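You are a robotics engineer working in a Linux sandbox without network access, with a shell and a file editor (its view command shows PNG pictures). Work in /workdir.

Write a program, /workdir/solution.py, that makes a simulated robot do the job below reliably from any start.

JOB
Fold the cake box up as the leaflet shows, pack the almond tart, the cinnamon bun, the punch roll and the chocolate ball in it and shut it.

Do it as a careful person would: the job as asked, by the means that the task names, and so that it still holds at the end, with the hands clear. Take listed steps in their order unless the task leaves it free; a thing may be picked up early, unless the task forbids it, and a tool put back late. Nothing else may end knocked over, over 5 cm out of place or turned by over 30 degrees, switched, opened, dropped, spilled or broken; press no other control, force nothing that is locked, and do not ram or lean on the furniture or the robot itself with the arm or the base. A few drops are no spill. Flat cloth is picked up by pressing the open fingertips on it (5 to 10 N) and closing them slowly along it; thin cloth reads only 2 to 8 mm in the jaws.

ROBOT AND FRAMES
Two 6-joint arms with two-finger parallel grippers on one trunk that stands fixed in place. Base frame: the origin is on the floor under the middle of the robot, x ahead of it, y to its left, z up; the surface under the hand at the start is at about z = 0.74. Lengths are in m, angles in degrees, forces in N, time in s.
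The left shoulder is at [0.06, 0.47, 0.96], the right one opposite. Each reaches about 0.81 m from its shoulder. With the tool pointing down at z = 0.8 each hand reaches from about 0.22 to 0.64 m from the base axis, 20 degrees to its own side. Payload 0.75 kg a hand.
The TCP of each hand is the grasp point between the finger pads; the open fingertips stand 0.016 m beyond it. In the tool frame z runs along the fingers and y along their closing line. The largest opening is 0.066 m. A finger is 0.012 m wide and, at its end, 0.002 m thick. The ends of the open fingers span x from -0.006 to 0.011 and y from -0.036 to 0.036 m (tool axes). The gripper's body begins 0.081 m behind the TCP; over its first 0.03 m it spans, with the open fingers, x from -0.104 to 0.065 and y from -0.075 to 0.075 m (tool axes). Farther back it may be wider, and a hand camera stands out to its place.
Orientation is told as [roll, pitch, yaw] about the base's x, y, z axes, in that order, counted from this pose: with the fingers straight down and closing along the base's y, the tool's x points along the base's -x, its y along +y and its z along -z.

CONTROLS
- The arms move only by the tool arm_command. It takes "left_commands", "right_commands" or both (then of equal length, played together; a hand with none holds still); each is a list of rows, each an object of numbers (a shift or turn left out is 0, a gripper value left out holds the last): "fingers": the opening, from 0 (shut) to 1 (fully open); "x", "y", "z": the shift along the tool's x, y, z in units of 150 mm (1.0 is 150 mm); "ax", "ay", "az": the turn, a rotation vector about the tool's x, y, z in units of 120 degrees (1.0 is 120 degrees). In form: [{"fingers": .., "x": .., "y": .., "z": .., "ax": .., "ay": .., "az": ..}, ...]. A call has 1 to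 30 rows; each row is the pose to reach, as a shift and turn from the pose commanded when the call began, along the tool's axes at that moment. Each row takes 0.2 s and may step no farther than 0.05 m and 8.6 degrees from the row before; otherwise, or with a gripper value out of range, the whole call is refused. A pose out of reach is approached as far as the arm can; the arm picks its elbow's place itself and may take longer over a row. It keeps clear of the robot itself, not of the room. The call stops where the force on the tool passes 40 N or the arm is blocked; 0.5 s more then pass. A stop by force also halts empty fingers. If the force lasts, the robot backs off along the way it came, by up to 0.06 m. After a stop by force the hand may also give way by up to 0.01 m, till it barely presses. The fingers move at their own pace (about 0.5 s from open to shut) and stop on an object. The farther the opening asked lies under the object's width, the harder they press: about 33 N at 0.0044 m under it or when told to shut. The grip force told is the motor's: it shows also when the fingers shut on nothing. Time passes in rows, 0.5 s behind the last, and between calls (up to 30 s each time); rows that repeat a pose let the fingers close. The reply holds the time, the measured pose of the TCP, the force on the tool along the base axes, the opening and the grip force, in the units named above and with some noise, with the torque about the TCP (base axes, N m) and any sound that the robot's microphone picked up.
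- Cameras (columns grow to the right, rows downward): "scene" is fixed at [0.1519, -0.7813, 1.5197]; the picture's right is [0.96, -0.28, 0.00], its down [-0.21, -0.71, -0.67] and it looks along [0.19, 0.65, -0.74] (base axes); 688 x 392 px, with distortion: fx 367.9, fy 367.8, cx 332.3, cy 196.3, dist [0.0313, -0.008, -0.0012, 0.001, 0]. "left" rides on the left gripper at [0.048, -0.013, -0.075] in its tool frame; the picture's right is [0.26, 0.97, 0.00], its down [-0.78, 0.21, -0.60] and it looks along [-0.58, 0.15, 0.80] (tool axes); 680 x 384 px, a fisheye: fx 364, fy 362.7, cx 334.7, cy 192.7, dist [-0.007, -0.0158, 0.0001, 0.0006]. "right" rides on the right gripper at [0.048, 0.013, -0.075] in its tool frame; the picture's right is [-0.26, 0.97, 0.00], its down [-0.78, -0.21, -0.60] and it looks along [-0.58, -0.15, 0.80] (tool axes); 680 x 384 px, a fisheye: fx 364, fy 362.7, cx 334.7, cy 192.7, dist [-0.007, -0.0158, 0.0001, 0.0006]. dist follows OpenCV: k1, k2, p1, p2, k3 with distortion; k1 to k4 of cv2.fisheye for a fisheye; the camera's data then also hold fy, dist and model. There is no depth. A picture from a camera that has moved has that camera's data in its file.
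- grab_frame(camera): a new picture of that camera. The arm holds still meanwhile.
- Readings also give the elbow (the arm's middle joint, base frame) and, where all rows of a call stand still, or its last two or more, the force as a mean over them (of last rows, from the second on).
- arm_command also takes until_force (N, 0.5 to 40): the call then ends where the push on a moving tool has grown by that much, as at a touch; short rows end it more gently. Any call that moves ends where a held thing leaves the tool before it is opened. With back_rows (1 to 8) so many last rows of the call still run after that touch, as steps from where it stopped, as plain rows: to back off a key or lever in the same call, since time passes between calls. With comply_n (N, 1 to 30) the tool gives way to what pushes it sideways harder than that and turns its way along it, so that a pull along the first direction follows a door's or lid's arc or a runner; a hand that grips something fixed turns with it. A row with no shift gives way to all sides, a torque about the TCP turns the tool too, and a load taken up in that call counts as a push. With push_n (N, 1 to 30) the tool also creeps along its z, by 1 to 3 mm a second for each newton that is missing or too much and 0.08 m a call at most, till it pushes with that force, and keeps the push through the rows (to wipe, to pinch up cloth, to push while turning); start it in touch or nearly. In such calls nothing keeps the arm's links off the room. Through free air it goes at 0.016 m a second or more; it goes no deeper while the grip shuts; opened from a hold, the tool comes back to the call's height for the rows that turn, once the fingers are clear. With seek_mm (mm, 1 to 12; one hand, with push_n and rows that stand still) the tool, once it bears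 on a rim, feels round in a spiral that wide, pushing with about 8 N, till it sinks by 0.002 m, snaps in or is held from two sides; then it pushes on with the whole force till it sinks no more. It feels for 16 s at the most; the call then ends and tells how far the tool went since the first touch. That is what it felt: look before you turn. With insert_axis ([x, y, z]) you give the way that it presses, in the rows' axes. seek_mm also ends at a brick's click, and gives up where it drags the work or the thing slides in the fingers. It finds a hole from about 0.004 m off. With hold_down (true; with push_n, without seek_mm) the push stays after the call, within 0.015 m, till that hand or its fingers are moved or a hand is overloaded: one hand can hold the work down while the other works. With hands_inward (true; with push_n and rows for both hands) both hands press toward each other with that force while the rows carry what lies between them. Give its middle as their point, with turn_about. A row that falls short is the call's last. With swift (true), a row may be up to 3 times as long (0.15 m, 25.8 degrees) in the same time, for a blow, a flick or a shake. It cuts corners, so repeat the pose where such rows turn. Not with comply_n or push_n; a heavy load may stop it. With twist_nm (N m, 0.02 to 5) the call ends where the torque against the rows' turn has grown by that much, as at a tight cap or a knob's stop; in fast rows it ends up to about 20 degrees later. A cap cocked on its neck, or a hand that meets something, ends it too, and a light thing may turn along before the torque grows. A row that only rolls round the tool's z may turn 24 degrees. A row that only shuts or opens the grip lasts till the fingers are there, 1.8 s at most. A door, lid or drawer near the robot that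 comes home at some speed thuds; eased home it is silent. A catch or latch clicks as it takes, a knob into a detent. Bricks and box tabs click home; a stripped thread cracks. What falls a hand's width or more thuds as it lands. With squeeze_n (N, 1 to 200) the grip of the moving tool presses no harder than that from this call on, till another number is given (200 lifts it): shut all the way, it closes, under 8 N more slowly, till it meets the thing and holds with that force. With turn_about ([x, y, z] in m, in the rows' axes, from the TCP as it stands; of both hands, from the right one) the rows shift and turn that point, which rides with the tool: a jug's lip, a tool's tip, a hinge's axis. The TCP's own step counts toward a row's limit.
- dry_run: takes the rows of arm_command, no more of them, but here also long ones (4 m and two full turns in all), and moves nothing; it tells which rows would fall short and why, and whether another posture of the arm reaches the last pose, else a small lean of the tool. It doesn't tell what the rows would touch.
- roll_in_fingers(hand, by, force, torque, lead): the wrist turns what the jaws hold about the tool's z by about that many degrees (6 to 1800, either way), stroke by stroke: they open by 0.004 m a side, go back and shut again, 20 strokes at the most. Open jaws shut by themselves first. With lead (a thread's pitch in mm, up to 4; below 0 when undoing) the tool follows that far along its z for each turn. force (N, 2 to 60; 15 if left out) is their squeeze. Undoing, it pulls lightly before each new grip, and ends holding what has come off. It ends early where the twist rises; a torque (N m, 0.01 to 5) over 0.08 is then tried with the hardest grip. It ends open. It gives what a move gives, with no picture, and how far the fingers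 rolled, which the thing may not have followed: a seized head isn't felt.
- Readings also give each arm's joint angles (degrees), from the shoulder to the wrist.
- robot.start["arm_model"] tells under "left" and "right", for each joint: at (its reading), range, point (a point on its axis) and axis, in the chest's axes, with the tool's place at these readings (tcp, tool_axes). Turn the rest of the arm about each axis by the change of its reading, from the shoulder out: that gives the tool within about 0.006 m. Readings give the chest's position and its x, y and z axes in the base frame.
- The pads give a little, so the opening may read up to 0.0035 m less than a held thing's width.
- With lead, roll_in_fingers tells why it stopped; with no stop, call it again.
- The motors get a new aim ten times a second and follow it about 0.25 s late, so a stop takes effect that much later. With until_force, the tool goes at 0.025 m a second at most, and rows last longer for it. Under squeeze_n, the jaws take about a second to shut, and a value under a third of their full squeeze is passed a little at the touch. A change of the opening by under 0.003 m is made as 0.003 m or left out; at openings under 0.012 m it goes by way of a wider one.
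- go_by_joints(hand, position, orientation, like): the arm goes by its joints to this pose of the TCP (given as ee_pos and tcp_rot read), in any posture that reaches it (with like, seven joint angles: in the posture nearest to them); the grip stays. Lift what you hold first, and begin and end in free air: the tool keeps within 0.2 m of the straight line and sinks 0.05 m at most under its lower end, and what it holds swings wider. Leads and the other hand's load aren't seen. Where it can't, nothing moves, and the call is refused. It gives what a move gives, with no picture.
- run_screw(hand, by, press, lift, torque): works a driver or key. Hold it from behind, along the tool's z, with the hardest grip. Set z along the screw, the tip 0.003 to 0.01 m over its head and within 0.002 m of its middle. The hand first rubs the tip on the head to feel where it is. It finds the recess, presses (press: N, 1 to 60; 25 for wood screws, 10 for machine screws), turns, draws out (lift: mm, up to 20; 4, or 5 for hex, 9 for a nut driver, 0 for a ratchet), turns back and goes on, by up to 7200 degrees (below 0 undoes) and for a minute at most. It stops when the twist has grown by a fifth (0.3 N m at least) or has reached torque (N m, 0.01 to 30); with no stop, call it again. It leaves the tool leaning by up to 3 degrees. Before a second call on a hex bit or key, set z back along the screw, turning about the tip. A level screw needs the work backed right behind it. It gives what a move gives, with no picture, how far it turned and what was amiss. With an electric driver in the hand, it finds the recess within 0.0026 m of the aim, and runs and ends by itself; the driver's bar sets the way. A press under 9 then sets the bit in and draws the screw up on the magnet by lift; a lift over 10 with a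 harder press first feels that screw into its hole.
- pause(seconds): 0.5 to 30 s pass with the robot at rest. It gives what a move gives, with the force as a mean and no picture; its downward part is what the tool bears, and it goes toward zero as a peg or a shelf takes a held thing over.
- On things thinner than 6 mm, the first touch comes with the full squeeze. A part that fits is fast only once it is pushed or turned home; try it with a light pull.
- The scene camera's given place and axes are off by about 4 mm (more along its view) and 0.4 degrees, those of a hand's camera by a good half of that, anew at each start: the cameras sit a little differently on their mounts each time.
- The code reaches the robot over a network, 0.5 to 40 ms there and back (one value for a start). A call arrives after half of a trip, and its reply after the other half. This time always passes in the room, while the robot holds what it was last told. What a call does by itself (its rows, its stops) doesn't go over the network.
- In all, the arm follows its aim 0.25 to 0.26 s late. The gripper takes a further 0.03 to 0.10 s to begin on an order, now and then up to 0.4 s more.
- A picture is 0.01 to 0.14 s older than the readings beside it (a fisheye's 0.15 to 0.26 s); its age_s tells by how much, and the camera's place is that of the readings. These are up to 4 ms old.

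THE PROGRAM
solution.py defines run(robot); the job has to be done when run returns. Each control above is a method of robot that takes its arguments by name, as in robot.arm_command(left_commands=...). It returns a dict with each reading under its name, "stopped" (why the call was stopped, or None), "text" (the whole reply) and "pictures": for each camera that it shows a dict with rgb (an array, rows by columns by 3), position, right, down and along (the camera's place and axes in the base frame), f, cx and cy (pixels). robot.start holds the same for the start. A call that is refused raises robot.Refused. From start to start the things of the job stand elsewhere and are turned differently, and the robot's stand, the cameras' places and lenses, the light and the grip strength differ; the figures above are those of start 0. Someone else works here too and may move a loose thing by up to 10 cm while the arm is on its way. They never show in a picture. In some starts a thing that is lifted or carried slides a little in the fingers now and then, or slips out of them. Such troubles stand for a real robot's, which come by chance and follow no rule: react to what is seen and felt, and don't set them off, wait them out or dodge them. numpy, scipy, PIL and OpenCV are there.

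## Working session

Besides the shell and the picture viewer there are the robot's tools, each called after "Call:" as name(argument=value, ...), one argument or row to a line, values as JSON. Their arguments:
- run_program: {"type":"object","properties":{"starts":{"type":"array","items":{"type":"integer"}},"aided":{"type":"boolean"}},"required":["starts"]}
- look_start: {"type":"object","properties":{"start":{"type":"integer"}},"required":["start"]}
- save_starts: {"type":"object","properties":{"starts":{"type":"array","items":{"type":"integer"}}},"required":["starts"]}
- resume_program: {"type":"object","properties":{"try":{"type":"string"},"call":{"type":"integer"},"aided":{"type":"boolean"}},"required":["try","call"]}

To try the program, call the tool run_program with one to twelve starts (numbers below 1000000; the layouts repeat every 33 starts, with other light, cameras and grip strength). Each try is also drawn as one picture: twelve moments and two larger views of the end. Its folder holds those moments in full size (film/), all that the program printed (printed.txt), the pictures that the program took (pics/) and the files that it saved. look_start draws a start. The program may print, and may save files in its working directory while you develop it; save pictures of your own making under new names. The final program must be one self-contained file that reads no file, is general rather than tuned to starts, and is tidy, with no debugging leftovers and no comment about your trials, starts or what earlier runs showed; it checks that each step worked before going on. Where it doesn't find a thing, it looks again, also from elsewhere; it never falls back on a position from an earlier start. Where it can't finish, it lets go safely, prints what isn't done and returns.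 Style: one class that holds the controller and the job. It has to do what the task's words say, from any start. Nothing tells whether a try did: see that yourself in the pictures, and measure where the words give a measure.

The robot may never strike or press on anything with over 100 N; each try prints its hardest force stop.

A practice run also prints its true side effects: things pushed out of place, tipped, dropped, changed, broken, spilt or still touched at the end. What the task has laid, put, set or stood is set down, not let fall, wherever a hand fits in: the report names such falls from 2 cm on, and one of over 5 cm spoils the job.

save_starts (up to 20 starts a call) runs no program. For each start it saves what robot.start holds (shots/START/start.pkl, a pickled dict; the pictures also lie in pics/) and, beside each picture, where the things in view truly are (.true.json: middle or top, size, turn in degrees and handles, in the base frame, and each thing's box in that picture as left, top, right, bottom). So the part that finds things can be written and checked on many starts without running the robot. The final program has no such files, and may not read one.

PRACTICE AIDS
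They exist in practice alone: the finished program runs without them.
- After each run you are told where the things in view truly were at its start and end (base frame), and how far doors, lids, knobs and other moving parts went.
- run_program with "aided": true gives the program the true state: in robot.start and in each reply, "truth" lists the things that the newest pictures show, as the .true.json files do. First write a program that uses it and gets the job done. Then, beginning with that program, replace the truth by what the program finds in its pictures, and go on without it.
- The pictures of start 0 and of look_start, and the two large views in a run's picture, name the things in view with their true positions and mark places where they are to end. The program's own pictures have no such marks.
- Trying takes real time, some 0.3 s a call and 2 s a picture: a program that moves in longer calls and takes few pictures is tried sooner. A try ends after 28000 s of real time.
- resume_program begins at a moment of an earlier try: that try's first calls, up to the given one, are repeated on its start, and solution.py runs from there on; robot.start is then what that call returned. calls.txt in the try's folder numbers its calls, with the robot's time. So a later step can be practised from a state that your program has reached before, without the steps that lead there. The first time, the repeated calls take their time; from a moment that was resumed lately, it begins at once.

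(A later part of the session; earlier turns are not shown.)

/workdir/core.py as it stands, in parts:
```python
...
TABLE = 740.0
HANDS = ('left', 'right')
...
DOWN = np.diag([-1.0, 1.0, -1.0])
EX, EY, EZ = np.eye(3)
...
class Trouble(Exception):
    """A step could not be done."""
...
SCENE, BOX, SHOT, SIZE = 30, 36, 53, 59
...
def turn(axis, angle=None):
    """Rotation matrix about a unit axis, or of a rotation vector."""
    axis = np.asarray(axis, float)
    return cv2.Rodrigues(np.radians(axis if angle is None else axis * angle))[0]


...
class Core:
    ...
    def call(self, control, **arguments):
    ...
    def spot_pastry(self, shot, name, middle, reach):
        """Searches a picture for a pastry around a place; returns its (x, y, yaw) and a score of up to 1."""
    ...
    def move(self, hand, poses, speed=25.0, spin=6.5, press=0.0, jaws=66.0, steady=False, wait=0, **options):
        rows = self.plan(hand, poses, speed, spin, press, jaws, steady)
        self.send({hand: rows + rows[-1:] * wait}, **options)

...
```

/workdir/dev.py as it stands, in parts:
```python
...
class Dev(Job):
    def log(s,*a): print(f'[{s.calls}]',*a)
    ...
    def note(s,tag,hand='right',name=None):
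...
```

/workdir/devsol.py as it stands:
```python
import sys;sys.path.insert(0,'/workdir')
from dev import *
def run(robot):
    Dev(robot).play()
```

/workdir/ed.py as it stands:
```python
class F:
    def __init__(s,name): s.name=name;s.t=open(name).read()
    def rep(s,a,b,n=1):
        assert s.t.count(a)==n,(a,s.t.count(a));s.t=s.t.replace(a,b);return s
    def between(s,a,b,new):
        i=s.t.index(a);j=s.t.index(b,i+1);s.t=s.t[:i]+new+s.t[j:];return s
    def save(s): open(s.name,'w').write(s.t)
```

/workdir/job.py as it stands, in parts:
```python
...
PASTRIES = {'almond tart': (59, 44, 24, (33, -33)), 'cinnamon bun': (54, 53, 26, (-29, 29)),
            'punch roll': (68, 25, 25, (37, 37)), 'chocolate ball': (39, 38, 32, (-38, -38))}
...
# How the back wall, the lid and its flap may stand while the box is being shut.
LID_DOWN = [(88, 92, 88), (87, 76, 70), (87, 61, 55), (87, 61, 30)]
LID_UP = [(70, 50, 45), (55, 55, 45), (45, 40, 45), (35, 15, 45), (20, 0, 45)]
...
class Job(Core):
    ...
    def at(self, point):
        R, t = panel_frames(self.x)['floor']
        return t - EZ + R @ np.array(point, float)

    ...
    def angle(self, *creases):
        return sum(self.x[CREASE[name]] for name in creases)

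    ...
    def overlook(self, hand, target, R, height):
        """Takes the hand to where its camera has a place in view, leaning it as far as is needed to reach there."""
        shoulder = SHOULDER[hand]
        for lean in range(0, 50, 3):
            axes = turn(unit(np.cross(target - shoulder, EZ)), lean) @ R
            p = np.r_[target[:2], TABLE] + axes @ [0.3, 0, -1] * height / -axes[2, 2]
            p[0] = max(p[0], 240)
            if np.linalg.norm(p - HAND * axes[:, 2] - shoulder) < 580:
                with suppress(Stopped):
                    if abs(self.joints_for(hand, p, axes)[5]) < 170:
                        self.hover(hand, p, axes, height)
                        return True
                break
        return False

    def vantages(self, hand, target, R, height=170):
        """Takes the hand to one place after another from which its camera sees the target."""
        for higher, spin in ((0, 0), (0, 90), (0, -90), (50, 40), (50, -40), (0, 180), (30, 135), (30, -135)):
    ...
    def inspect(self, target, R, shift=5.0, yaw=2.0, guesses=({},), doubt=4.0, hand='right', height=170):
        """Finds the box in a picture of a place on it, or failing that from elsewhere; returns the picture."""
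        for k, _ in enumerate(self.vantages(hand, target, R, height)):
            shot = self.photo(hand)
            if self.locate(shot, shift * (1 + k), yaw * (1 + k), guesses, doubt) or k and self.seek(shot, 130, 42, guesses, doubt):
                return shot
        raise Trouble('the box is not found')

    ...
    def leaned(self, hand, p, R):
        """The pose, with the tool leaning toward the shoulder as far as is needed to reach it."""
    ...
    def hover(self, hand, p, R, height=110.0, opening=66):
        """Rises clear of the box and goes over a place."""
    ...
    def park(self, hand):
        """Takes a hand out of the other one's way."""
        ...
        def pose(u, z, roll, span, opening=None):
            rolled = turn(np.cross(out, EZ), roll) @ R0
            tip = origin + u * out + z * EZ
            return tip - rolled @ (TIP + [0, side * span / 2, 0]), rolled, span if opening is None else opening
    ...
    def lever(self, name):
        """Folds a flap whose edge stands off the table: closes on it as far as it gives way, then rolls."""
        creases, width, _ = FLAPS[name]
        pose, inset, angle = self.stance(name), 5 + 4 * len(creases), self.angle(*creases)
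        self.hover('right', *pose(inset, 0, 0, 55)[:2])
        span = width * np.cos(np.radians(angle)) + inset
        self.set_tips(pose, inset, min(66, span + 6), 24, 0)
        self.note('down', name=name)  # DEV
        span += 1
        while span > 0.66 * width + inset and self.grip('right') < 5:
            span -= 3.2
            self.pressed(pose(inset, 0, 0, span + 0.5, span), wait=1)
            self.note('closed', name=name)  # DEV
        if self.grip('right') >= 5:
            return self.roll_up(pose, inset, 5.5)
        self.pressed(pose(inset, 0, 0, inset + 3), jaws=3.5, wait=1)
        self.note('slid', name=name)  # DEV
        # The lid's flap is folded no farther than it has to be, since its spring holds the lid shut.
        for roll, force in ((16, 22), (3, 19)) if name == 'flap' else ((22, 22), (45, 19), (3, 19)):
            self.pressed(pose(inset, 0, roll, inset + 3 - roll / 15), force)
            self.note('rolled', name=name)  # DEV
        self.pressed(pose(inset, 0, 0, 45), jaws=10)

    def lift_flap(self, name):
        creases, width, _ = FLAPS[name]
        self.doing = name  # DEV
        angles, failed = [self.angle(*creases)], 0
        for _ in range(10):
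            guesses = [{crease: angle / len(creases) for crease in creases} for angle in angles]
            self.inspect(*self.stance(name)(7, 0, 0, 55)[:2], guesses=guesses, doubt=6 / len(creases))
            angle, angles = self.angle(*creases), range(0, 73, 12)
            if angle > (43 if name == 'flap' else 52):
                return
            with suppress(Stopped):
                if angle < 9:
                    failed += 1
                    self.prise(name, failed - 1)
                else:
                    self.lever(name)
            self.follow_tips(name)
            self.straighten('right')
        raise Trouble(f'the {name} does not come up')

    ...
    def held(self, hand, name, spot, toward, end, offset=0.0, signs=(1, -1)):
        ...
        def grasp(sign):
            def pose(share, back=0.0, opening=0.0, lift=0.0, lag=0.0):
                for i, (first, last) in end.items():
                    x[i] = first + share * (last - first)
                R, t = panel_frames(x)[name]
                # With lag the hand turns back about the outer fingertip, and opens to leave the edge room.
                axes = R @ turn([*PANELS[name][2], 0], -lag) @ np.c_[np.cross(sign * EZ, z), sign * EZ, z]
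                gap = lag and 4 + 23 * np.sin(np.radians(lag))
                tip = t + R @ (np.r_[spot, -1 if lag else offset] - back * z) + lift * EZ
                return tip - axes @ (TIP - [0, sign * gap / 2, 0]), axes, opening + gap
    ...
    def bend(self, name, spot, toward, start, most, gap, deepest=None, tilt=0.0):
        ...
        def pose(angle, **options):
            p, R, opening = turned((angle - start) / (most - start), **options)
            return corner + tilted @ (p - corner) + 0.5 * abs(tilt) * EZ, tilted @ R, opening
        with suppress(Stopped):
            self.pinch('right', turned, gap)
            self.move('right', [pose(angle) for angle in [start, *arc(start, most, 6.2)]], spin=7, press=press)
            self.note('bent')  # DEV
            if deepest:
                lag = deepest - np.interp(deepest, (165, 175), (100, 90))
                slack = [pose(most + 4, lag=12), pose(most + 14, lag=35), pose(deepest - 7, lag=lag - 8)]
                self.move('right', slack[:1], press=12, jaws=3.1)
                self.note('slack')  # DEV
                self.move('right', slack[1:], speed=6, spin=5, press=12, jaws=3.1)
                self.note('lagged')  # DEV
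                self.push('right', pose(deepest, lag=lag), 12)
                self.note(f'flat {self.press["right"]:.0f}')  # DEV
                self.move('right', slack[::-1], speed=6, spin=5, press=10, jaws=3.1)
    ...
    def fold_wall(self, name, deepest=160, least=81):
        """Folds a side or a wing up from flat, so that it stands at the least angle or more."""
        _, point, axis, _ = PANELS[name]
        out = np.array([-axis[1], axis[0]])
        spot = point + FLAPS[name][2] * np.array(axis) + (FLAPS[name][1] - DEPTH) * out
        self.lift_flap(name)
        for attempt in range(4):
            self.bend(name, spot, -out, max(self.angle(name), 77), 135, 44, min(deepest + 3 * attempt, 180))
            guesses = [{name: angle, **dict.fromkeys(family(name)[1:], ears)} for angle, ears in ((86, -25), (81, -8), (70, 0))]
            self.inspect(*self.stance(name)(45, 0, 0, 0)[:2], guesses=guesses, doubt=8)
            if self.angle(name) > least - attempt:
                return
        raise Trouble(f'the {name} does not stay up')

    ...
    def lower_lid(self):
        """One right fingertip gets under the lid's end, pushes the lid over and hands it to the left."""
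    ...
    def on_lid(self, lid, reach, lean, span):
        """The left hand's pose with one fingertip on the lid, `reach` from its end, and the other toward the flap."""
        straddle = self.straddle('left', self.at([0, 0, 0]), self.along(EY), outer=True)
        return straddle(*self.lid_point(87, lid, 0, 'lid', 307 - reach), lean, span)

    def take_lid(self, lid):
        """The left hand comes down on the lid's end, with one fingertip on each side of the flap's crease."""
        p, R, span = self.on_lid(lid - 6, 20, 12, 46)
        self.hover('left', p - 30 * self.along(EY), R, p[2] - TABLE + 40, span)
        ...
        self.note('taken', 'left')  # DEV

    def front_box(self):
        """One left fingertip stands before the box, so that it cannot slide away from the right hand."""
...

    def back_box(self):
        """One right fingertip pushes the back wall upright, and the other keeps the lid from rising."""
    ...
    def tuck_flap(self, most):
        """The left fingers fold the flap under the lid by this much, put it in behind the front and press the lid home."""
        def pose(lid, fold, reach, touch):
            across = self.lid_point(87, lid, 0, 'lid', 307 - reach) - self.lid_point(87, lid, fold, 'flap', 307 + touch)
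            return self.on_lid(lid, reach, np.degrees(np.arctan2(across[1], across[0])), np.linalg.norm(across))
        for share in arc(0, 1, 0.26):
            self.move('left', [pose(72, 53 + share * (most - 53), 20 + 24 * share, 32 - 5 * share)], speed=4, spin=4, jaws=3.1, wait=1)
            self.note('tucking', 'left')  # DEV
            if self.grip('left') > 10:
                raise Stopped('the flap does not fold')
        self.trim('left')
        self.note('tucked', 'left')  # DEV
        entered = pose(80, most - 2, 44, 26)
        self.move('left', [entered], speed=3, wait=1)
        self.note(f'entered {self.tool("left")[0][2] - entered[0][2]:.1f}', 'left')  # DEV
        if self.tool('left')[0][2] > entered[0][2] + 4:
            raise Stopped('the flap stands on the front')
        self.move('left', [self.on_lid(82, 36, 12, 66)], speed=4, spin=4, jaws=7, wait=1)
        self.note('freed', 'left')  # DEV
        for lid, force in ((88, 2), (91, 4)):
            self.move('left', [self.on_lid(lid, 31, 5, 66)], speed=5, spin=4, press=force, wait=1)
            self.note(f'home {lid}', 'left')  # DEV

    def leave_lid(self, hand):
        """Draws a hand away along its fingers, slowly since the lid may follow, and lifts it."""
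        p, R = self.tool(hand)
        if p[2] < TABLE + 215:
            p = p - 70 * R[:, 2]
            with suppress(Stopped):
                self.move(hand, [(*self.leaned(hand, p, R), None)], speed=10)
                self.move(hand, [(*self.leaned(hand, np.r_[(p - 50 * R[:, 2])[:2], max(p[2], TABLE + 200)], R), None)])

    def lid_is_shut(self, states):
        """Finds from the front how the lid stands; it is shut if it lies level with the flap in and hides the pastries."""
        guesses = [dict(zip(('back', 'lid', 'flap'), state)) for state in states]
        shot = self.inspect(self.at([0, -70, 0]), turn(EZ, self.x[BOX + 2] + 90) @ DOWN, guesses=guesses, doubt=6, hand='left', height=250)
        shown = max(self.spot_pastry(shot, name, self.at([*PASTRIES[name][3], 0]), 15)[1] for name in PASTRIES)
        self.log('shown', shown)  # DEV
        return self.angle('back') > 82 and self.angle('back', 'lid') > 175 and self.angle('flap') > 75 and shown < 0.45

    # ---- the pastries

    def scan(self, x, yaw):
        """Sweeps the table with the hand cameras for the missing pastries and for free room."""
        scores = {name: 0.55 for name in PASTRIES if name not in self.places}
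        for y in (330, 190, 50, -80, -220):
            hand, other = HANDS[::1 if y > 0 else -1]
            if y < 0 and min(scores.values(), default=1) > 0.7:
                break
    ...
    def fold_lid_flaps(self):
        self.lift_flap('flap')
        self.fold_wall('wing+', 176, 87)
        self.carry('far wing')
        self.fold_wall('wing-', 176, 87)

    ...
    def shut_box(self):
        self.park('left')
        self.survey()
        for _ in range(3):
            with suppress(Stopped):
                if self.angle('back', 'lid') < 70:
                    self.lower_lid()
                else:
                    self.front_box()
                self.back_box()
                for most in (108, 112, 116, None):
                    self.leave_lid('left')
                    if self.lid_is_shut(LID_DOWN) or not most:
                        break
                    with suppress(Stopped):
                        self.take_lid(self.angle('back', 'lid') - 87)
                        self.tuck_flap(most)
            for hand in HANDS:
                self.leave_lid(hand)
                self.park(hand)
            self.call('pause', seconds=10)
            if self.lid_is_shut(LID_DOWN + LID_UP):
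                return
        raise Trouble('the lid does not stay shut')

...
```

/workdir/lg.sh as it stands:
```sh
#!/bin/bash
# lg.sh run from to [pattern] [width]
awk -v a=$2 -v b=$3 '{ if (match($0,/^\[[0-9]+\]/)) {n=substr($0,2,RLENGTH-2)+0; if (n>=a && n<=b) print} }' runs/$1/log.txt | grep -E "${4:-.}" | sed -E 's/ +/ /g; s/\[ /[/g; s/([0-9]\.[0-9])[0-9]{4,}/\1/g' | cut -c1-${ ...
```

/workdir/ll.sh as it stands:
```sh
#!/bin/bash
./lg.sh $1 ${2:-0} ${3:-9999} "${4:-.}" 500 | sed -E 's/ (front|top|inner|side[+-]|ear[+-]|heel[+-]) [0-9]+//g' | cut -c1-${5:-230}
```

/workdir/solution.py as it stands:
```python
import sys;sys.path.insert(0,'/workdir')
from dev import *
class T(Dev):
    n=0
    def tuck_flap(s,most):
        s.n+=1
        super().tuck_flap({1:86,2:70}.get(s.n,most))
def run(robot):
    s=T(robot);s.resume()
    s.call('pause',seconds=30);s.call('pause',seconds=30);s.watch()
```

Call:
resume_program(
  try="078_start11",
  call=1058,
  aided=true,
)

```text
start 11: the program ran to its end; ended at 1846 s after 261 calls; force stops 0; side effects: none; picture: runs/081_start11/film.png
truly, at the start (base frame, m): cake box middle [0.41, -0.125, 0.741], turned 150.0 degrees; almond tart middle [0.327, 0.252, 0.752], turned -177.0 degrees; cake box inside top [0.41, -0.126, 0.742], turned 150.0 degrees; cinnamon bun middle [0.459, 0.226, 0.753], turned 52.0 degrees; punch roll middle [0.539, 0.141, 0.752], turned -144.0 degrees; chocolate ball middle [0.449, 0.059, 0.758], turned 77.0 degrees; cake box right side middle [0.315, -0.071, 0.741], turned to 0.0 degrees (shut 90.0, open 0.0); cake box back wall middle [0.354, -0.223, 0.741], turned to -0.0 degrees (shut 90.0, open 0.0); cake box left side middle [0.505, -0.18, 0.741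], turned to -0.0 degrees (shut 90.0, open 0.0); cake box front wall middle [0.466, -0.027, 0.741], turned to -0.0 degrees (shut 90.0, open 0.0); cake box right back ear middle [0.26, -0.169, 0.741], turned to 0.0 degrees (shut 90.0, open 0.0); cake box wall top middle [0.481, -0.002, 0.741], turned to -0.0 degrees (shut 90.0, open 0.0); cake box right front ear middle [0.372, 0.028, 0.741], turned to -0.0 degrees (shut 90.0, open 0.0); cake box left back ear middle [0.449, -0.277, 0.741], turned to 0.0 degrees (shut 90.0, open 0.0); cake box left front ear middle [0.562, -0.08, 0.741], turned to -0.0 degrees (shut 90.0, open 0.0); cake box inner wall middle [0.494, 0.022, 0.741], turned to 0.0 degrees (shut 90.0, open 0.0)
truly, at the end (base frame, m): cake box middle [0.355, 0.037, 0.741], turned -178.0 degrees; almond tart middle [0.319, 0.066, 0.754], turned -131.0 degrees; cake box inside top [0.355, 0.036, 0.742], turned -178.0 degrees; chocolate ball middle [0.389, 0.072, 0.758], turned 63.0 degrees; cake box lid flap middle [0.352, 0.103, 0.889], turned to 35.8 degrees (shut 90.0, open 0.0); cake box wall top middle [0.351, 0.122, 0.793], turned to 84.7 degrees (shut 90.0, open 0.0); cake box front wall middle [0.351, 0.125, 0.767], turned to 89.5 degrees (shut 90.0, open 0.0); cake box inner wall middle [0.352, 0.12, 0.768], turned to 94.5 degrees (shut 90.0, open 0.0); cake box right lid wing middle [0.275, 0.025, 0.827], turned to 88.0 degrees (shut 90.0, open 0.0); cake box lid middle [0.356, 0.013, 0.841], turned to 60.5 degrees (shut 90.0, open 0.0); cake box right back ear middle [0.302, -0.05, 0.767], turned to 89.7 degrees (shut 90.0, open 0.0); cake box back wall middle [0.358, -0.052, 0.767], turned to 84.0 degrees (shut 90.0, open 0.0); cake box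 right side middle [0.271, 0.034, 0.767], turned to 89.7 degrees (shut 90.0, open 0.0); cake box left side middle [0.439, 0.041, 0.767], turned to 89.1 degrees (shut 90.0, open 0.0)
truly, parts that move: cake box right side turns from 90 (shut) to 0 (open) degrees: 0 at the start, 0 to 89.8 on the way, 89.7 at the end; cake box back wall turns from 90 (shut) to 0 (open) degrees: -0 at the start, -0 to 90.5 on the way, 84 at the end; cake box left side turns from 90 (shut) to 0 (open) degrees: -0 at the start, -0 to 89.1 on the way, 89.1 at the end; cake box front wall turns from 90 (shut) to 0 (open) degrees: -0 at the start, -0 to 90.5 on the way, 89.5 at the end; cake box right back ear turns from 90 (shut) to 0 (open) degrees: 0 at the start, 0 to 92.5 on the way, 89.7 at the end; cake box wall top turns from 90 (shut) to 0 (open) degrees: -0 at the start, -0 to 85.1 on the way, 84.7 at the end; cake box right front ear turns from 90 (shut) to 0 (open) degrees: -0 at the start, -0 to 90 on the way, 89.6 at the end; cake box left back ear turns from 90 (shut) to 0 (open) degrees: 0 at the start, 0 to 92.5 on the way, 89.2 at the end
resuming (np.float64(0.00020000000000003348), '078_start11', 1058, 'pack_pastries')
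TROUBLE in shut_box the lid does not stay shut call 1315
checkpoints real 693
```

```bash
cd /workdir && ./ll.sh 081_start11 1075 2000 'see|shown|taken|tucked|entered|home 91|watch|STOP'
```

```text
[1081] see left 0.83 box [359.5 18.1 180.5] err [4.7 -0. -0.2] {'back': (89, 89), 'lid': (64, 64), 'flap': (45, 41)} [-34.0, 122.0, 134.0, 130.0]
[1081] shown 0.0
[1084] taken: tips [-4.3 -91.7 98. ] [-3.9 -46.8 107.6] op 45.9 g 0.1 F [0. 3. 2.] | box [355. 18.1 180.7] 0 back 90 lid 71 flap 44 wing- 88
[1092] tucked: tips [-7. -75.7 91.6] [-6. -23.2 100.6] op 53.3 g 1.1 F [4. -8. 2.] | box [353.3 19.7 181.7] 0 back 86 lid 74 flap 83 wing- 88
[1093] entered 0.3: tips [-6.9 -83.5 67.2] [-6.2 -32.3 81.9] op 53.3 g 0.4 F [-5. 7. -1.] | box [354.1 19.2 181.2] 0 back 87 lid 82 flap 74 wing- 88
[1096] home 91: tips [-5.9 -111.2 53.8] [-5.4 -45.5 59.8] op 66.0 g 0.0 F [-1. 0. 6.] | box [354.4 19.2 181. ] 0 back 90 lid 87 flap 33 wing- 88
[1101] see left 0.84 box [358.2 18.6 180.9] err [3.9 -0.8 -0.1] {'back': (87, 87), 'lid': (66, 66), 'flap': (35, 36)} [-40.0, 116.0, 114.0, 136.0]
[1101] shown 0.1
[1104] taken: tips [-2.4 -90.8 97.4] [-2.1 -46. 107. ] op 45.9 g 0.0 F [-1. 2. 4.] | box [354.4 19.3 181. ] 0 back 87 lid 75 flap 42 wing- 88
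[1112] tucked: tips [-3.8 -82.5 93.6] [-3.9 -22.6 98.6] op 60.1 g 0.1 F [1. -1. -4.] | box [354.4 19.5 181. ] 0 back 87 lid 77 flap 48 wing- 88
[1113] entered -0.0: tips [-4.4 -88.4 70. ] [-4.3 -29.5 82. ] op 60.1 g 0.3 F [-5. 7. -2.] | box [354.4 19.6 181. ] 0 back 87 lid 84 flap 48 wing- 88
[1116] home 91: tips [-4.6 -112. 53.5] [-4.7 -46.2 59.3] op 66.0 g 0.0 F [-1. 1. 6.] | box [354.4 19.3 181. ] 0 back 90 lid 88 flap 28 wing- 88
[1121] see left 0.83 box [358.3 18.9 180.8] err [4. -0.8 -0.3] {'back': (87, 87), 'lid': (66, 66), 'flap': (36, 36)} [-36.0, 112.0, 118.0, 138.0]
[1121] shown 0.1
[1124] taken: tips [-2.9 -90.9 97.1] [-2.7 -46. 106.7] op 45.9 g 0.0 F [0. 1. 3.] | box [354.4 19.7 181. ] 0 back 87 lid 75 flap 42 wing- 88
[1132] tucked: tips [-4.1 -66.9 86.9] [-3.9 -26.4 98.9] op 42.2 g 0.0 F [1. -1. -4.] | box [354.7 19.1 180.9] 0 back 88 lid 81 flap 46 wing- 88
[1133] entered 0.6: tips [-3.1 -68.4 65.8] [-3. -29.5 82.4] op 42.2 g 0.1 F [-1. 1. 3.] | box [354.7 19. 180.9] 0 back 89 lid 87 flap 46 wing- 88
[1136] home 91: tips [-3.5 -108. 53.4] [-3.1 -42.2 59.3] op 66.0 g 0.6 F [-1. -1. 5.] | box [355.1 23. 181.2] 0 back 89 lid 89 flap 26 wing- 88
[1141] see left 0.84 box [358.9 22.2 181.1] err [4.1 -0.9 -0.1] {'back': (86, 85), 'lid': (67, 67), 'flap': (36, 36)} [-42.0, 124.0, 122.0, 148.0]
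[1141] shown 0.0
[1149] see left 1.00 box [359.4 22.1 181.2] err [4.6 -1. -0.1] {'inner': (90, 94), 'back': (84, -99), 'lid': (60, 60), 'flap': (34, 36)} [10.0, 218.0, 214.0, 240.0, -242.8, -201.6, -175.2, -174.8, -287.2]
[1149] shown 0.8
[1164] see left 0.82 box [358.9 25.5 181.3] err [4.6 -0.5 -0.1] {'back': (87, 88), 'lid': (63, 63), 'flap': (34, 36)} [-34.0, 114.0, 108.0, 140.0]
[1164] shown 0.0
[1167] taken: tips [-4.7 -92. 97.6] [-4.4 -47.1 107. ] op 45.9 g 0.1 F [-0. 2. 3.] | box [354.3 25.8 181.4] 0 back 88 lid 74 flap 42 wing- 88
[1175] tucked: tips [-2.9 -70.4 85.6] [-2.8 -26. 97.4] op 45.9 g 0.0 F [-0. -0. -5.] | box [354.8 25.9 181.2] 0 back 88 lid 82 flap 46 wing- 88
[1176] entered 0.6: tips [-3.8 -72.4 65.4] [-3.8 -29.8 82.5] op 45.9 g 0.1 F [-1. 2. 3.] | box [354.6 26. 181. ] 0 back 89 lid 88 flap 44 wing- 88
[1179] home 91: tips [-3.2 -109.6 53.2] [-3.2 -44.1 59.3] op 65.7 g 0.0 F [-1. 2. 6.] | box [355. 27.8 181.3] 0 back 90 lid 88 flap 28 wing- 88
[1184] see left 0.81 box [357.2 29.3 181.6] err [4.4 -0.5 -0.3] {'back': (85, 85), 'lid': (66, 65), 'flap': (34, 36)} [-42.0, 118.0, 110.0, 134.0]
[1184] shown 0.1
[1187] taken: tips [-3.8 -91.7 97.5] [-3.3 -47.1 107. ] op 45.6 g 0.0 F [0. 2. 3.] | box [353. 29.6 181.9] 0 back 86 lid 75 flap 44 wing- 88
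[1195] tucked: tips [-4.8 -70.2 86.5] [-5. -29.1 98.2] op 42.8 g 0.1 F [-1. -0. -3.] | box [353.1 26.6 181.2] 0 back 87 lid 82 flap 46 wing- 88
[1196] entered -0.8: tips [-4. -72.4 64.3] [-4.2 -32.9 80.9] op 42.8 g 0.0 F [1. -0. 2.] | box [353. 26.7 181.3] 0 back 89 lid 88 flap 40 wing- 88
[1199] home 91: tips [-2.7 -115.2 53.6] [-3. -49.4 59.6] op 66.0 g 0.5 F [0. -2. 5.] | box [353. 26.8 181.3] 0 back 90 lid 88 flap 29 wing- 88
[1204] see left 0.82 box [357.1 25.9 181.3] err [3.9 -1.1 0. ] {'back': (87, 87), 'lid': (64, 64), 'flap': (34, 36)} [-44.0, 122.0, 116.0, 142.0]
[1204] shown 0.0
[1207] taken: tips [-3.7 -90.6 97.6] [-3.8 -45.7 107.3] op 45.9 g 0.0 F [-1. 2. 3.] | box [353.1 26.9 181.2] 0 back 87 lid 75 flap 42 wing- 88
[1215] tucked: tips [-2.6 -64.8 86.2] [-2.8 -24.7 98.2] op 41.8 g 0.1 F [-1. -1. -4.] | box [353.4 26.5 181. ] 0 back 87 lid 82 flap 46 wing- 88
[1216] entered -0.1: tips [-3.1 -68.4 65.2] [-3.3 -29.9 81.6] op 41.8 g 0.1 F [-1. 2. 3.] | box [353.4 26.4 181. ] 0 back 90 lid 87 flap 46 wing- 88
[1219] home 91: tips [-3.4 -107.3 53.1] [-2.3 -41.6 59. ] op 66.0 g 0.2 F [1. -4. 5.] | box [355. 31.7 182. ] 0 back 90 lid 88 flap 27 wing- 88
[1224] see left 0.84 box [358.3 32. 182.1] err [4.4 -0.5 -0.1] {'back': (85, 85), 'lid': (64, 64), 'flap': (34, 36)} [-50.0, 122.0, 122.0, 148.0]
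[1224] shown 0.2
[1232] see left 1.00 box [358.3 31.7 182.1] err [4.2 -0.6 -0.1] {'inner': (90, 94), 'back': (84, -99), 'lid': (60, 60), 'flap': (34, 36)} [10.0, 212.0, 210.0, 238.0, -237.6, -265.2, -188.4, -215.2, -255.6]
[1232] shown 0.7
[1247] see left 0.82 box [357.7 32.5 181.8] err [3.9 -0.5 -0.2] {'back': (89, 89), 'lid': (64, 64), 'flap': (36, 36)} [-16.0, 114.0, 112.0, 134.0]
[1247] shown 0.0
[1250] taken: tips [-4.5 -91.5 98. ] [-4.1 -46.6 107.6] op 45.9 g 0.1 F [-1. 2. 4.] | box [353.9 33.1 182. ] 0 back 89 lid 73 flap 42 wing- 88
[1258] tucked: tips [-3.8 -68.1 86.6] [-3.9 -23.9 98.9] op 45.9 g 0.0 F [-6. 8. -3.] | box [354.1 34.1 181.9] 0 back 89 lid 80 flap 46 wing- 88
[1259] entered -0.1: tips [-3.7 -70.3 64.8] [-3.6 -27.7 81.9] op 45.9 g 0.1 F [0. 2. 4.] | box [354. 33.9 182. ] 0 back 90 lid 87 flap 43 wing- 88
[1262] home 91: tips [-4.5 -109.9 53.5] [-4.4 -44.5 59.1] op 65.7 g 0.1 F [-1. 1. 6.] | box [354.1 35.5 181.9] 0 back 90 lid 88 flap 27 wing- 88
[1267] see left 0.83 box [358.4 35.2 181.8] err [4.4 -0.6 -0.1] {'back': (86, 87), 'lid': (67, 66), 'flap': (35, 36)} [-32.0, 110.0, 108.0, 136.0]
[1267] shown 0.1
[1270] taken: tips [-4.6 -91.6 97.2] [-4.3 -46.7 106.8] op 45.9 g 0.0 F [-1. 2. 2.] | box [354. 35.8 181.9] 0 back 87 lid 75 flap 42 wing- 88
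[1278] tucked: tips [-5. -67.3 85.8] [-5.4 -26.2 97.8] op 42.8 g 0.0 F [-6. 7. -3.] | box [354.4 35.1 181.7] 0 back 88 lid 82 flap 46 wing- 88
[1279] entered -0.3: tips [-4.5 -70. 64.9] [-4.7 -30.5 81.4] op 42.8 g 0.0 F [-1. 2. 3.] | box [354.4 35.1 181.7] 0 back 89 lid 88 flap 43 wing- 88
[1282] home 91: tips [-3.8 -110.5 53.6] [-4. -45. 59.2] op 65.7 g 0.0 F [-0. 1. 6.] | box [354.6 37. 181.7] 0 back 90 lid 88 flap 28 wing- 88
[1287] see left 0.83 box [358.7 36.9 181.7] err [4.1 -0.4 -0. ] {'back': (85, 85), 'lid': (68, 67), 'flap': (35, 36)} [-28.0, 120.0, 110.0, 138.0]
[1287] shown 0.0
[1290] taken: tips [-3.9 -93. 97.6] [-3.8 -48.4 107.2] op 45.6 g 0.4 F [-0. 1. 3.] | box [354.7 37.1 181.9] 0 back 86 lid 75 flap 43 wing- 88
[1298] tucked: tips [-7.2 -74.9 85.9] [-5.7 -33. 98.3] op 43.7 g 5.5 F [-2. -14. -2.] | box [355.4 29.9 184.3] 1 back 87 lid 80 flap 80 wing- 88
[1299] entered -0.8: tips [-7. -81.4 64.4] [-6.1 -42.2 81. ] op 42.5 g 1.5 F [1. -1. 4.] | box [357. 30.4 183.2] 0 back 87 lid 87 flap 55 wing- 88
[1302] home 91: tips [-4.6 -116.3 53.7] [-4. -50.9 59.7] op 65.7 g 0.0 F [-0. 2. 5.] | box [355.4 33.1 182.3] 0 back 90 lid 88 flap 30 wing- 88
[1307] see left 0.84 box [359.4 33.7 182.2] err [4. -0.8 -0.1] {'back': (89, 89), 'lid': (63, 64), 'flap': (36, 36)} [-28.0, 120.0, 118.0, 146.0]
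[1307] shown 0.0
[1315] see left 0.99 box [359.1 36.8 182.3] err [4.4 -0.5 -0.1] {'inner': (90, 94), 'back': (84, -99), 'lid': (60, 60), 'flap': (34, 36)} [8.0, 214.0, 212.0, 238.0, -182.0, -204.4, -217.6, -205.6, -236.8]
[1315] shown 0.5
[1319] watch : tips [68.6 405.4 243.5] [64.9 469.4 246.2] op 64.2 g 0.0 F [-3. -2. 0.] | box [354.6 37.2 182.2] 0 back 84 lid 60 flap 36 wing+ 88 wing- 88
```

```bash
cd /workdir && python3 - <<'E'
from ed import F
j=F('job.py')
j.between("        entered = pose(80","    def leave_lid",'''        self.move('left', [pose(80, most - 2, 44, 26)], speed=3, wait=1)
        self.note('entered', 'left')  # DEV
        self.move('left', [self.on_lid(81, 36, 12, 66), self.on_lid(85, 34, 8, 66)], speed=4, spin=4, jaws=7, wait=1)
        self.note('freed', 'left')  # DEV

    def press_lid(self):
        """One left fingertip presses the lid home."""
        self.hover('left', *self.on_lid(80, 31, 5, 66)[:2], 150)
        self.move('left', [self.on_lid(78, 31, 5, 66)])
        for lid, force in ((88, 2), (91, 4)):
            self.move('left', [self.on_lid(lid, 31, 5, 66)], speed=5, spin=4, press=force, wait=1)
            self.note(f'home {lid}', 'left')  # DEV

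''')
j.rep("by this much, put it in behind the front and press the lid home.","by this much and put it in behind the front.")
j.between("    def lid_is_shut(self","    # ---- the pastries",'''    def see_lid(self, states):
        """Finds from the front how the lid stands; returns whether it is down with its flap in, hiding the pastries."""
        guesses = [dict(zip(('back', 'lid', 'flap'), state)) for state in states]
        shot = self.inspect(self.at([0, -70, 0]), turn(EZ, self.x[BOX + 2] + 90) @ DOWN, guesses=guesses, doubt=6, hand='left', height=250)
        shown = max(self.spot_pastry(shot, name, self.at([*PASTRIES[name][3], 0]), 15)[1] for name in PASTRIES)
        self.log('shown', shown)  # DEV
        return self.angle('back') > 82 and self.angle('back', 'lid') > 165 and self.angle('flap') > 75 and shown < 0.5

    def shut_lid(self):
        if self.angle('back', 'lid') < 70:
            self.lower_lid()
        else:
            self.front_box()
        self.back_box()
        for most in (108, 112, 116, 112):
            self.leave_lid('left')
            if self.see_lid(LID_DOWN):
                return self.press_lid()
            with suppress(Stopped):
                self.take_lid(min(self.angle('back', 'lid') - 87, 72))
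                self.tuck_flap(most)

''')
j.between("            with suppress(Stopped):\n                if self.angle('back', 'lid') < 70:","        raise Trouble('the lid does not stay shut')",'''            with suppress(Stopped):
                self.shut_lid()
            for hand in HANDS:
                self.leave_lid(hand)
                self.park(hand)
            self.call('pause', seconds=10)
            if self.see_lid(LID_DOWN + LID_UP) and self.angle('back', 'lid') > 176.5:
                return
''')
j.rep("LID_DOWN = [(88, 92, 88), (87, 76, 70), (87, 61, 55), (87, 61, 30)]","LID_DOWN = [(88, 92, 88), (87, 84, 92), (87, 64, 57), (87, 62, 38)]")
j.rep("((16, 22), (3, 19)) if name == 'flap'","((14, 22), (27, 20), (3, 19)) if name == 'flap'")
j.rep("(43 if name == 'flap' else 52)","(49 if name == 'flap' else 52)")
j.rep('''        if p[2] < TABLE + 215:
            p = p - 70 * R[:, 2]
            with suppress(Stopped):
                self.move(hand, [(*self.leaned(hand, p, R), None)], speed=10)''','''        if p[2] < TABLE + 215:
            p = p - 70 * R[:, 2]
            with suppress(Stopped):
                self.move(hand, [(*self.leaned(hand, p, R), 66)], speed=10)''')
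j.save()
E
sed -i 's/{1:86,2:70}/{1:88}/' solution.py
```

```text
(no output)
```

Call:
resume_program(
  try="078_start18",
  call=597,
  aided=true,
)

```text
start 18: the program ran to its end; ended at 1581 s after 592 calls; force stops 0; side effects: none; picture: runs/082_start18/film.png
truly, at the start (base frame, m): cake box middle [0.345, -0.104, 0.741], turned -148.0 degrees; almond tart middle [0.476, 0.293, 0.752], turned 85.0 degrees; cake box inside top [0.346, -0.105, 0.742], turned -148.0 degrees; cinnamon bun middle [0.286, 0.165, 0.753], turned -130.0 degrees; punch roll middle [0.48, 0.077, 0.752], turned -126.0 degrees; chocolate ball middle [0.549, 0.193, 0.756], turned -120.0 degrees; cake box right side middle [0.252, -0.162, 0.741], turned to -0.0 degrees (shut 90.0, open 0.0); cake box front wall middle [0.286, -0.008, 0.741], turned to -0.0 degrees (shut 90.0, open 0.0); cake box right front ear middle [0.192, -0.065, 0.741], turned to -0.0 degrees (shut 90.0, open 0.0); cake box wall top middle [0.271, 0.016, 0.741], turned to -0.0 degrees (shut 90.0, open 0.0); cake box inner wall middle [0.256, 0.04, 0.741], turned to -0.0 degrees (shut 90.0, open 0.0); cake box left side middle [0.438, -0.046, 0.741], turned to -0.0 degrees (shut 90.0, open 0.0); cake box back wall middle [0.405, -0.2, 0.741], turned to -0.0 degrees (shut 90.0, open 0.0); cake box left front ear middle [0.378, 0.05, 0.741], turned to -0.0 degrees (shut 90.0, open 0.0); cake box right back ear middle [0.312, -0.257, 0.741], turned to 0.0 degrees (shut 90.0, open 0.0); cake box left back ear middle [0.498, -0.142, 0.741], turned to 0.0 degrees (shut 90.0, open 0.0)
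truly, at the end (base frame, m): cake box middle [0.364, 0.012, 0.741], turned 179.0 degrees; cake box inside top [0.364, 0.011, 0.742], turned 179.0 degrees; cake box wall top middle [0.365, 0.097, 0.793], turned to 85.2 degrees (shut 90.0, open 0.0); cake box right front ear middle [0.31, 0.098, 0.767], turned to 89.6 degrees (shut 90.0, open 0.0); cake box front wall middle [0.365, 0.1, 0.767], turned to 89.5 degrees (shut 90.0, open 0.0); cake box inner wall middle [0.365, 0.094, 0.768], turned to 94.0 degrees (shut 90.0, open 0.0); cake box lid flap middle [0.365, 0.091, 0.772], turned to 87.9 degrees (shut 90.0, open 0.0); cake box back wall middle [0.363, -0.076, 0.767], turned to 87.7 degrees (shut 90.0, open 0.0); cake box lid middle [0.364, 0.007, 0.794], turned to 91.9 degrees (shut 90.0, open 0.0); cake box right lid wing middle [0.284, 0.011, 0.773], turned to 91.9 degrees (shut 90.0, open 0.0)
truly, parts that move: cake box right side turns from 90 (shut) to 0 (open) degrees: -0 at the start, -0 to 154.3 on the way, 89.6 at the end; cake box front wall turns from 90 (shut) to 0 (open) degrees: -0 at the start, -0.1 to 93.1 on the way, 89.5 at the end; cake box right front ear turns from 90 (shut) to 0 (open) degrees: -0 at the start, -28.3 to 159.8 on the way, 89.6 at the end; cake box wall top turns from 90 (shut) to 0 (open) degrees: -0 at the start, -2.7 to 89.8 on the way, 85.2 at the end; cake box inner wall turns from 90 (shut) to 0 (open) degrees: -0 at the start, -0 to 138.8 on the way, 94 at the end; cake box left side turns from 90 (shut) to 0 (open) degrees: -0 at the start, -0 to 154.9 on the way, 89.5 at the end; cake box back wall turns from 90 (shut) to 0 (open) degrees: -0 at the start, -2.3 to 90.5 on the way, 87.7 at the end; cake box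 left front ear turns from 90 (shut) to 0 (open) degrees: -0 at the start, -30.6 to 158.9 on the way, 89.6 at the end
resuming (np.float64(0.0009000000000001229), '078_start18', 597, 'fold_back_ears')
checkpoints 911 944 1114 1185 real 870
```

```bash
cd /workdir && ./ll.sh 082_start18 0 2000 "flat|again|flap slid|see right.*'(flap|wing.)'|STOP" | tail -32; ./ll.sh 082_start18 1050 2000 'see|shown|taken|tucked|entered|freed|home 91|watch|STOP|45:|66:|backed' | tail -26
```

```text
[600] see right 0.93 box [384.6 -128.8 180. ] err [-9.1 -1.3 0.3] {'flap': (-2, 0)} 
[628] see right 0.94 box [383.2 -122.7 180.3] err [-8.2 -0.9 0.1] {'flap': (1, 1)} [106.8, 110.8, 76.4, 62.0, 8.7, 6.3, -85.6]
[655] see right 0.93 box [382.9 -115.6 180.8] err [-7.8 -0.8 0.2] {'flap': (0, 1)} [100.8, 108.8, 69.6, 58.8, 10.7, -10.0, -14.8]
[678] see right 0.93 box [385. -111. 180.9] err [-8.2 -1.1 0. ] {'flap': (25, 22)} [80.8, 104.0, 104.8, 108.8, 33.5, 27.2, 4.8]
[699] see right 1.00 box [384.3 -112.3 181.1] err [-9.3 -1.8 0.2] {'flap': (50, 48)} [22.0, 20.0, 45.2, 118.0, 118.8, 118.8, 125.2]
[702] see right 0.94 box [384.1 -111.8 181.1] err [-9.5 -1.2 0.3] {'wing+': (4, 0)} 
[705] see right 0.95 box [385.4 -111.7 180.8] err [-8.3 -1.1 -0. ] {'wing+': (4, 0)} 
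[727] see right 0.92 box [384.3 -110.7 181.4] err [-9.3 -1. 0.4] {'wing+': (19, 22)} [290.8, 320.8, 326.8, 318.8, 276.8, 270.8, 270.0]
[749] see right 0.90 box [387.7 -109.3 181.6] err [-9.5 -0.8 0.5] {'wing+': (47, 48)} [192.8, 198.8, 208.8, 280.8, 284.8, 288.8, 288.8]
[768] see right 0.93 box [395.2 -108.1 181.9] err [-8.4 -0.3 0.1] {'wing+': (70, 71)} [248.8, 248.8, 248.8, 254.8, 276.8, 300.8, 346.0]
[777] flat 12: tips [65.7 237.7 5.6] [37.6 238.1 5. ] op 28.1 g 3.5 F [1. 1. 23.] | box [400.6 -107. 182.5] 0 flap 48 wing+ 172
[779] again: tips [78. 236.8 21.1] [77.3 236.9 20.5] op 1.0 g 21.3 F [8. 2. 3.] | box [405.3 -105.1 183.7] 2 flap 47 wing+ 130
[785] see right 1.00 box [395.7 -111. 181.6] err [-7.7 -1.1 0.2] {'wing+': (92, 92)} [286.7, 286.7, 282.7]
[799] see right 0.97 box [394.7 -56.5 159.7] err [-7.5 -1.8 0.2] {'wing-': (0, 0)} 
[824] see right 0.91 box [390.9 -56.4 159.3] err [-8. -1.5 0.3] {'wing-': (8, 6)} [202.8, 204.8, 196.8, 162.8, 76.8, 74.8, 65.2]
[848] see right 0.98 box [382.4 -56.7 158.6] err [-7.1 -1.9 -0.1] {'wing-': (25, 26)} [164.8, 206.8, 230.8, 230.8, 227.2, 138.8, 98.8]
[871] see right 0.97 box [378.7 -55.7 159. ] err [-7.8 -1.5 0.1] {'wing-': (41, 40)} [97.2, 113.2, 227.2, 227.2, 228.8, 228.8, 228.8]
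[891] see right 0.96 box [370. -52.9 157.8] err [-8.1 -1.3 0.1] {'wing-': (70, 69)} [48.8, 48.8, 48.8, 48.8, 170.8, 172.8, 174.8]
[903] flat 27: tips [-32.1 242.2 7.9] [-59.5 240.8 7.8] op 27.4 g 1.5 F [4. 10. 30.] | box [380.5 -51.9 154.6] 0 flap 47 wing+ 92 wing- 158
[905] again: tips [-60.8 242.4 21.1] [-61.5 242.4 21.8] op 1.0 g 21.6 F [-1. -2. 3.] | box [377.6 -51.3 156.3] 2 flap 47 wing+ 92 wing- 130
[911] see right 1.00 box [367.3 -52.3 157.9] err [-7.7 -0.2 0.1] {'wing-': (93, 91)} [219.2, 219.2, 219.2]
[1077] see left 0.96 box [351.1 11.7 179.8] err [-11.3 -0. 0.2] {'inner': (90, 94)} 
[1118] see right 0.95 box [352.2 11.4 180.1] err [-10.2 -0.3 0.6] {'inner': (90, 94)} 
[1122] 45: tips [9.5 -61.1 205.1] [9.3 -14.5 158.3] op 66.0 g 0.0 F [-1. -0. 4.] | box [362.8 12.8 180. ] 0 lid 44 flap 47 wing+ 92 wing- 91
[1123] 66: tips [9.9 0.5 100.1] [9.7 11.9 88.6] op 16.2 g 0.1 F [-0. -3. 4.] | box [362.6 13. 179.8] 0 back 90 lid 66 flap 47 wing+ 92 wing- 91
[1126] taken: tips [12. -90.4 98.1] [11.8 -45.5 107.7] op 45.9 g 0.3 F [-0. 1. 2.] | box [362.6 13.1 179.7] 0 back 90 lid 71 flap 47 wing+ 92 wing- 91
[1131] backed: tips [9.4 42.2 80.1] [9.7 90.7 37.8] op 64.4 g 0.1 F [-5. -5. -6.] | box [362.6 13.1 179.7] 0 back 90 lid 71 flap 47
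[1136] see left 0.85 box [354.8 11.8 179.7] err [-7.7 -1.3 -0.1] {'back': (88, 88), 'lid': (63, 64), 'flap': (50, 47)} [-48.0, -54.0, 160.0, 146.0]
[1136] shown 0.0
[1139] taken: tips [7.9 -90.1 97.3] [7.9 -45.2 106.9] op 45.9 g 0.2 F [-1. 1. 3.] | box [362.6 13. 179.7] 0 back 90 lid 72 flap 47
[1147] tucked: tips [9.3 -77.9 89.1] [9.3 -25.3 98.7] op 53.5 g 1.0 F [-2. 1. -3.] | box [362. 12.1 180. ] 0 back 86 lid 75 flap 80
[1148] entered: tips [6.3 -83.7 67.1] [6.2 -32.4 82.6] op 53.5 g 0.9 F [-6. 6. -2.] | box [362.6 11.7 179.7] 0 back 87 lid 82 flap 74
[1149] freed: tips [8.3 -108. 63.5] [8.2 -42.6 72.6] op 66.0 g 0.1 F [6. -7. 2.] | box [362.6 11.8 179.7] 0 back 90 lid 82 flap 48
[1154] see left 0.86 box [355.2 9.8 179.5] err [-7.4 -1.9 -0.1] {'back': (88, 87), 'lid': (65, 65), 'flap': (50, 48)} [-36.0, 108.7, 152.0, 142.0]
[1154] shown 0.1
[1157] taken: tips [7.8 -89.7 98.5] [7.9 -44.8 108. ] op 45.9 g 0.0 F [-1. 2. 3.] | box [362.6 11.8 179.7] 0 back 87 lid 74 flap 48
[1164] tucked: tips [7.9 -64.9 86.3] [7.9 -22.5 98.7] op 44.2 g 0.6 F [-8. 6. -2.] | box [363.4 11.9 179.7] 0 back 86 lid 75 flap 115 wing- 91
[1165] entered: tips [7.1 -70.7 68.4] [7.1 -30.1 85. ] op 43.9 g 0.8 F [-5. 5. -2.] | box [363.9 11.7 179.4] 0 back 87 lid 80 flap 108
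[1166] freed: tips [8.8 -104.1 64.3] [8.3 -38.7 73.5] op 66.0 g 0.1 F [4. -7. 1.] | box [364. 12.1 179.3] 0 back 87 lid 85 flap 92
[1171] see left 0.83 box [355.8 10.6 179.9] err [-7.9 -1.5 0.5] {'back': (88, 87), 'lid': (83, 85), 'flap': (92, 92)} [122.0, 142.0, 138.0, 28.0]
[1171] shown 0.1
[1175] home 91: tips [9.1 -112.6 51.7] [8.8 -46.8 57.4] op 66.0 g 0.0 F [-1. 2. 3.] | box [363.9 12. 179.4] 0 back 88 lid 92 flap 88
[1185] see left 0.98 box [356.3 10.6 179.4] err [-7.6 -1.5 0.1] {'inner': (90, 94), 'back': (87, -99), 'lid': (92, 92), 'flap': (88, 88)} [228.0, 208.0, 144.0, 54.0, -38.3, -6.3, 14.0, 13.6, -28.3]
[1185] shown 0.1
[1189] watch : tips [74.6 376.6 247.6] [74.3 440.8 243.4] op 64.4 g 0.0 F [-6. -2. 1.] | box [363.9 12. 179.4] 0 back 88 lid 92 flap 88 wing+ 92
```

```bash
cd /workdir && ./ll.sh 082_start18 680 699 . 200; ./ll.sh 082_start18 769 780; ./ll.sh 082_start18 892 906; ./ll.sh 078_start16 860 930 'pinched|bent|slack|lagged|flat|again'
```

```text
[686] flap down: in (-9.2, 2.9) out (46.9, 2.7) op 56.1 g 0.0 F 0,22 | 22.4
[687] flap closed: in (-9.6, 2.6) out (40.9, 2.5) op 50.5 g 5.4 F 1,24 | 22.6
[688] flap rolled: in (-10.1, 3.2) out (36.6, 14.2) op 47.9 g 6.0 F 2,21 | 41.6
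[689] flap rolled: in (-10.7, 3.3) out (29.4, 21.8) op 44.2 g 5.0 F 4,29 | 59.6
[690] flap rolled: in (-11.2, 3.5) out (22.7, 27.1) op 41.3 g 5.2 F 6,26 | 73.0
[691] flap rolled: in (-11.5, 3.6) out (13.5, 27.6) op 34.7 g 0.0 F 4,20 | 92.0
[699] see right 1.00 box [384.3 -112.3 181.1] err [-9.3 -1.8 0.2] {'flap': (50, 48)} [22.0, 20.0, 45.2, 118.0, 118.8, 118.8, 125.2]
[773] pinched: tips [94.2 237.6 29.1] [93.2 237.6 29.3] op 1.0 g 21.3 F [-3. -3. 0.] | box [404.6 -108. 181.1] 0 flap 48 wing+ 77
[774] bent: tips [68.7 236.7 23. ] [68. 236.7 22.3] op 1.0 g 21.4 F [6. 1. 3.] | box [400.3 -107. 182.4] 0 flap 48 wing+ 134
[775] slack: tips [66.8 236.7 17.2] [59.9 236.8 12.1] op 8.6 g 1.4 F [-7. -2. -1.] | box [400.3 -107. 182.4] 0 flap 48 wing+ 146
[776] lagged: tips [65.9 237.5 6. ] [38.5 237.9 4.9] op 27.4 g 2.2 F [-2. -0. 6.] | box [400.6 -107. 182.5] 0 flap 48 wing+ 172
[777] flat 12: tips [65.7 237.7 5.6] [37.6 238.1 5. ] op 28.1 g 3.5 F [1. 1. 23.] | box [400.6 -107. 182.5] 0 flap 48 wing+ 172
[779] again: tips [78. 236.8 21.1] [77.3 236.9 20.5] op 1.0 g 21.3 F [8. 2. 3.] | box [405.3 -105.1 183.7] 2 flap 47 wing+ 130
[896] pinched: tips [-79.8 241.1 30.2] [-80.8 241.1 29.9] op 1.0 g 21.6 F [-2. -3. 0.] | box [377. -51.4 157.7] 0 flap 47 wing+ 92 wing- 76
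[897] bent: tips [-51. 240.7 21.2] [-51.7 240.7 21.9] op 1.0 g 21.4 F [0. -3. 6.] | box [381.7 -52.9 156.8] 0 flap 47 wing+ 92 wing- 135
[898] slack: tips [-51.7 241.4 11.6] [-58.9 241.1 16.9] op 8.9 g 1.3 F [-0. 3. -1.] | box [381. -52.7 155.1] 0 flap 47 wing+ 92 wing- 134
[899] lagged: tips [-32.1 242.4 7.7] [-59.4 241. 8.2] op 27.4 g 1.8 F [1. 6. 13.] | box [380.5 -51.9 154.6] 0 flap 47 wing+ 92 wing- 158
[903] flat 27: tips [-32.1 242.2 7.9] [-59.5 240.8 7.8] op 27.4 g 1.5 F [4. 10. 30.] | box [380.5 -51.9 154.6] 0 flap 47 wing+ 92 wing- 158
[905] again: tips [-60.8 242.4 21.1] [-61.5 242.4 21.8] op 1.0 g 21.6 F [-1. -2. 3.] | box [377.6 -51.3 156.3] 2 flap 47 wing+ 92 wing- 130
[886] pinched: tips [-79.3 235.8 30.1] [-80.1 235.8 30. ] op 0.8 g 31.6 F [-1. -2. 0.] | box [386.7 -47. 156.5] 0 flap 50 wing+ 85 wing- 77
[887] bent: tips [-54.9 236.8 21.7] [-55.5 236.8 22.3] op 0.9 g 31.9 F [-1. 2. 7.] | box [392.3 -46.7 154.8] 0 flap 50 wing+ 85 wing- 135
[888] slack: tips [-61.2 239.5 10.7] [-69.3 238.8 16.6] op 10.1 g 0.9 F [0. 2. -3.] | box [390.1 -43.9 151.5] 0 flap 50 wing+ 85 wing- 120
[889] lagged: tips [-46.6 240.3 8. ] [-70.2 238.8 12.6] op 24.1 g 2.2 F [-2. 2. -2.] | box [386. -40.8 152.3] 0 flap 50 wing+ 85 wing- 119
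[890] flat 12: tips [-45.9 239.8 5.7] [-69.8 238.6 10.1] op 24.3 g 1.9 F [-0. 2. 9.] | box [384.7 -39.8 152.7] 0 flap 50 wing+ 85 wing- 124
[892] again: tips [-64.7 247.7 20.2] [-65.3 247.7 20.7] op 0.8 g 32.5 F [-0. -2. 2.] | box [379.8 -33.3 156.5] 3 flap 50 wing+ 85 wing- 128
[903] pinched: tips [-79.4 239.4 29.2] [-80.2 239.4 29. ] op 0.8 g 32.5 F [-5. -5. 1.] | box [390.4 -38.8 156.1] 0 flap 50 wing+ 85 wing- 77
[904] bent: tips [-55.5 240.4 21.2] [-56.1 240.4 21.8] op 0.8 g 32.0 F [-0. 5. 4.] | box [393. -37.6 155. ] 0 flap 50 wing+ 85 wing- 134
[905] slack: tips [-48.6 240.5 14.9] [-56.7 240.4 20.9] op 10.1 g 1.4 F [0. 4. 2.] | box [390.1 -35.5 155.5] 0 flap 50 wing+ 85 wing- 136
[906] lagged: tips [-29.1 241.6 3.9] [-53.2 241.1 8.6] op 24.5 g 1.1 F [-0. 2. 3.] | box [388.7 -36. 155.2] 0 flap 50 wing+ 85 wing- 166
[907] flat 12: tips [-28.3 241.5 3.2] [-52.4 241.2 7.5] op 24.5 g 0.6 F [1. 4. 8.] | box [388.5 -36.2 155.1] 0 flap 50 wing+ 85 wing- 168
[909] again: tips [-63.4 240.5 20.1] [-64. 240.5 20.7] op 0.8 g 32.4 F [-1. -1. 2.] | box [385.1 -35.6 155.1] 1 flap 50 wing+ 85 wing- 130
[921] pinched: tips [3.7 -86.1 36.8] [3.7 -80.6 37.2] op 5.5 g 32.8 F [1. -0. 0.] | box [392.2 -34.6 155.7] 2 back -3
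```

```bash
cd /workdir && python3 - <<'E'
from ed import F
j=F('job.py')
j.rep("gap = lag and 4 + 23 * np.sin(np.radians(lag))","gap = lag and 3 + 34 * np.sin(np.radians(lag))")
j.rep("lag = deepest - np.interp(deepest, (165, 175), (100, 90))","lag = deepest - np.interp(deepest, (160, 170), (97, 90))")
j.rep("'wing+', 176, 87","'wing+', 173, 87").rep("'wing-', 176, 87","'wing-', 173, 87")
j.rep("min(deepest + 3 * attempt, 180)","deepest + 2 * attempt")
j.rep("        for _ in range(10):\n            guesses = [{crease","        for attempt in range(10):\n            guesses = [{crease")
j.rep("if angle > (49 if name == 'flap' else 52):","if angle > min(52, 62 - 2 * attempt):")
j.save()
E
cp devsol.py solution.py
```

```text
(no output)
```

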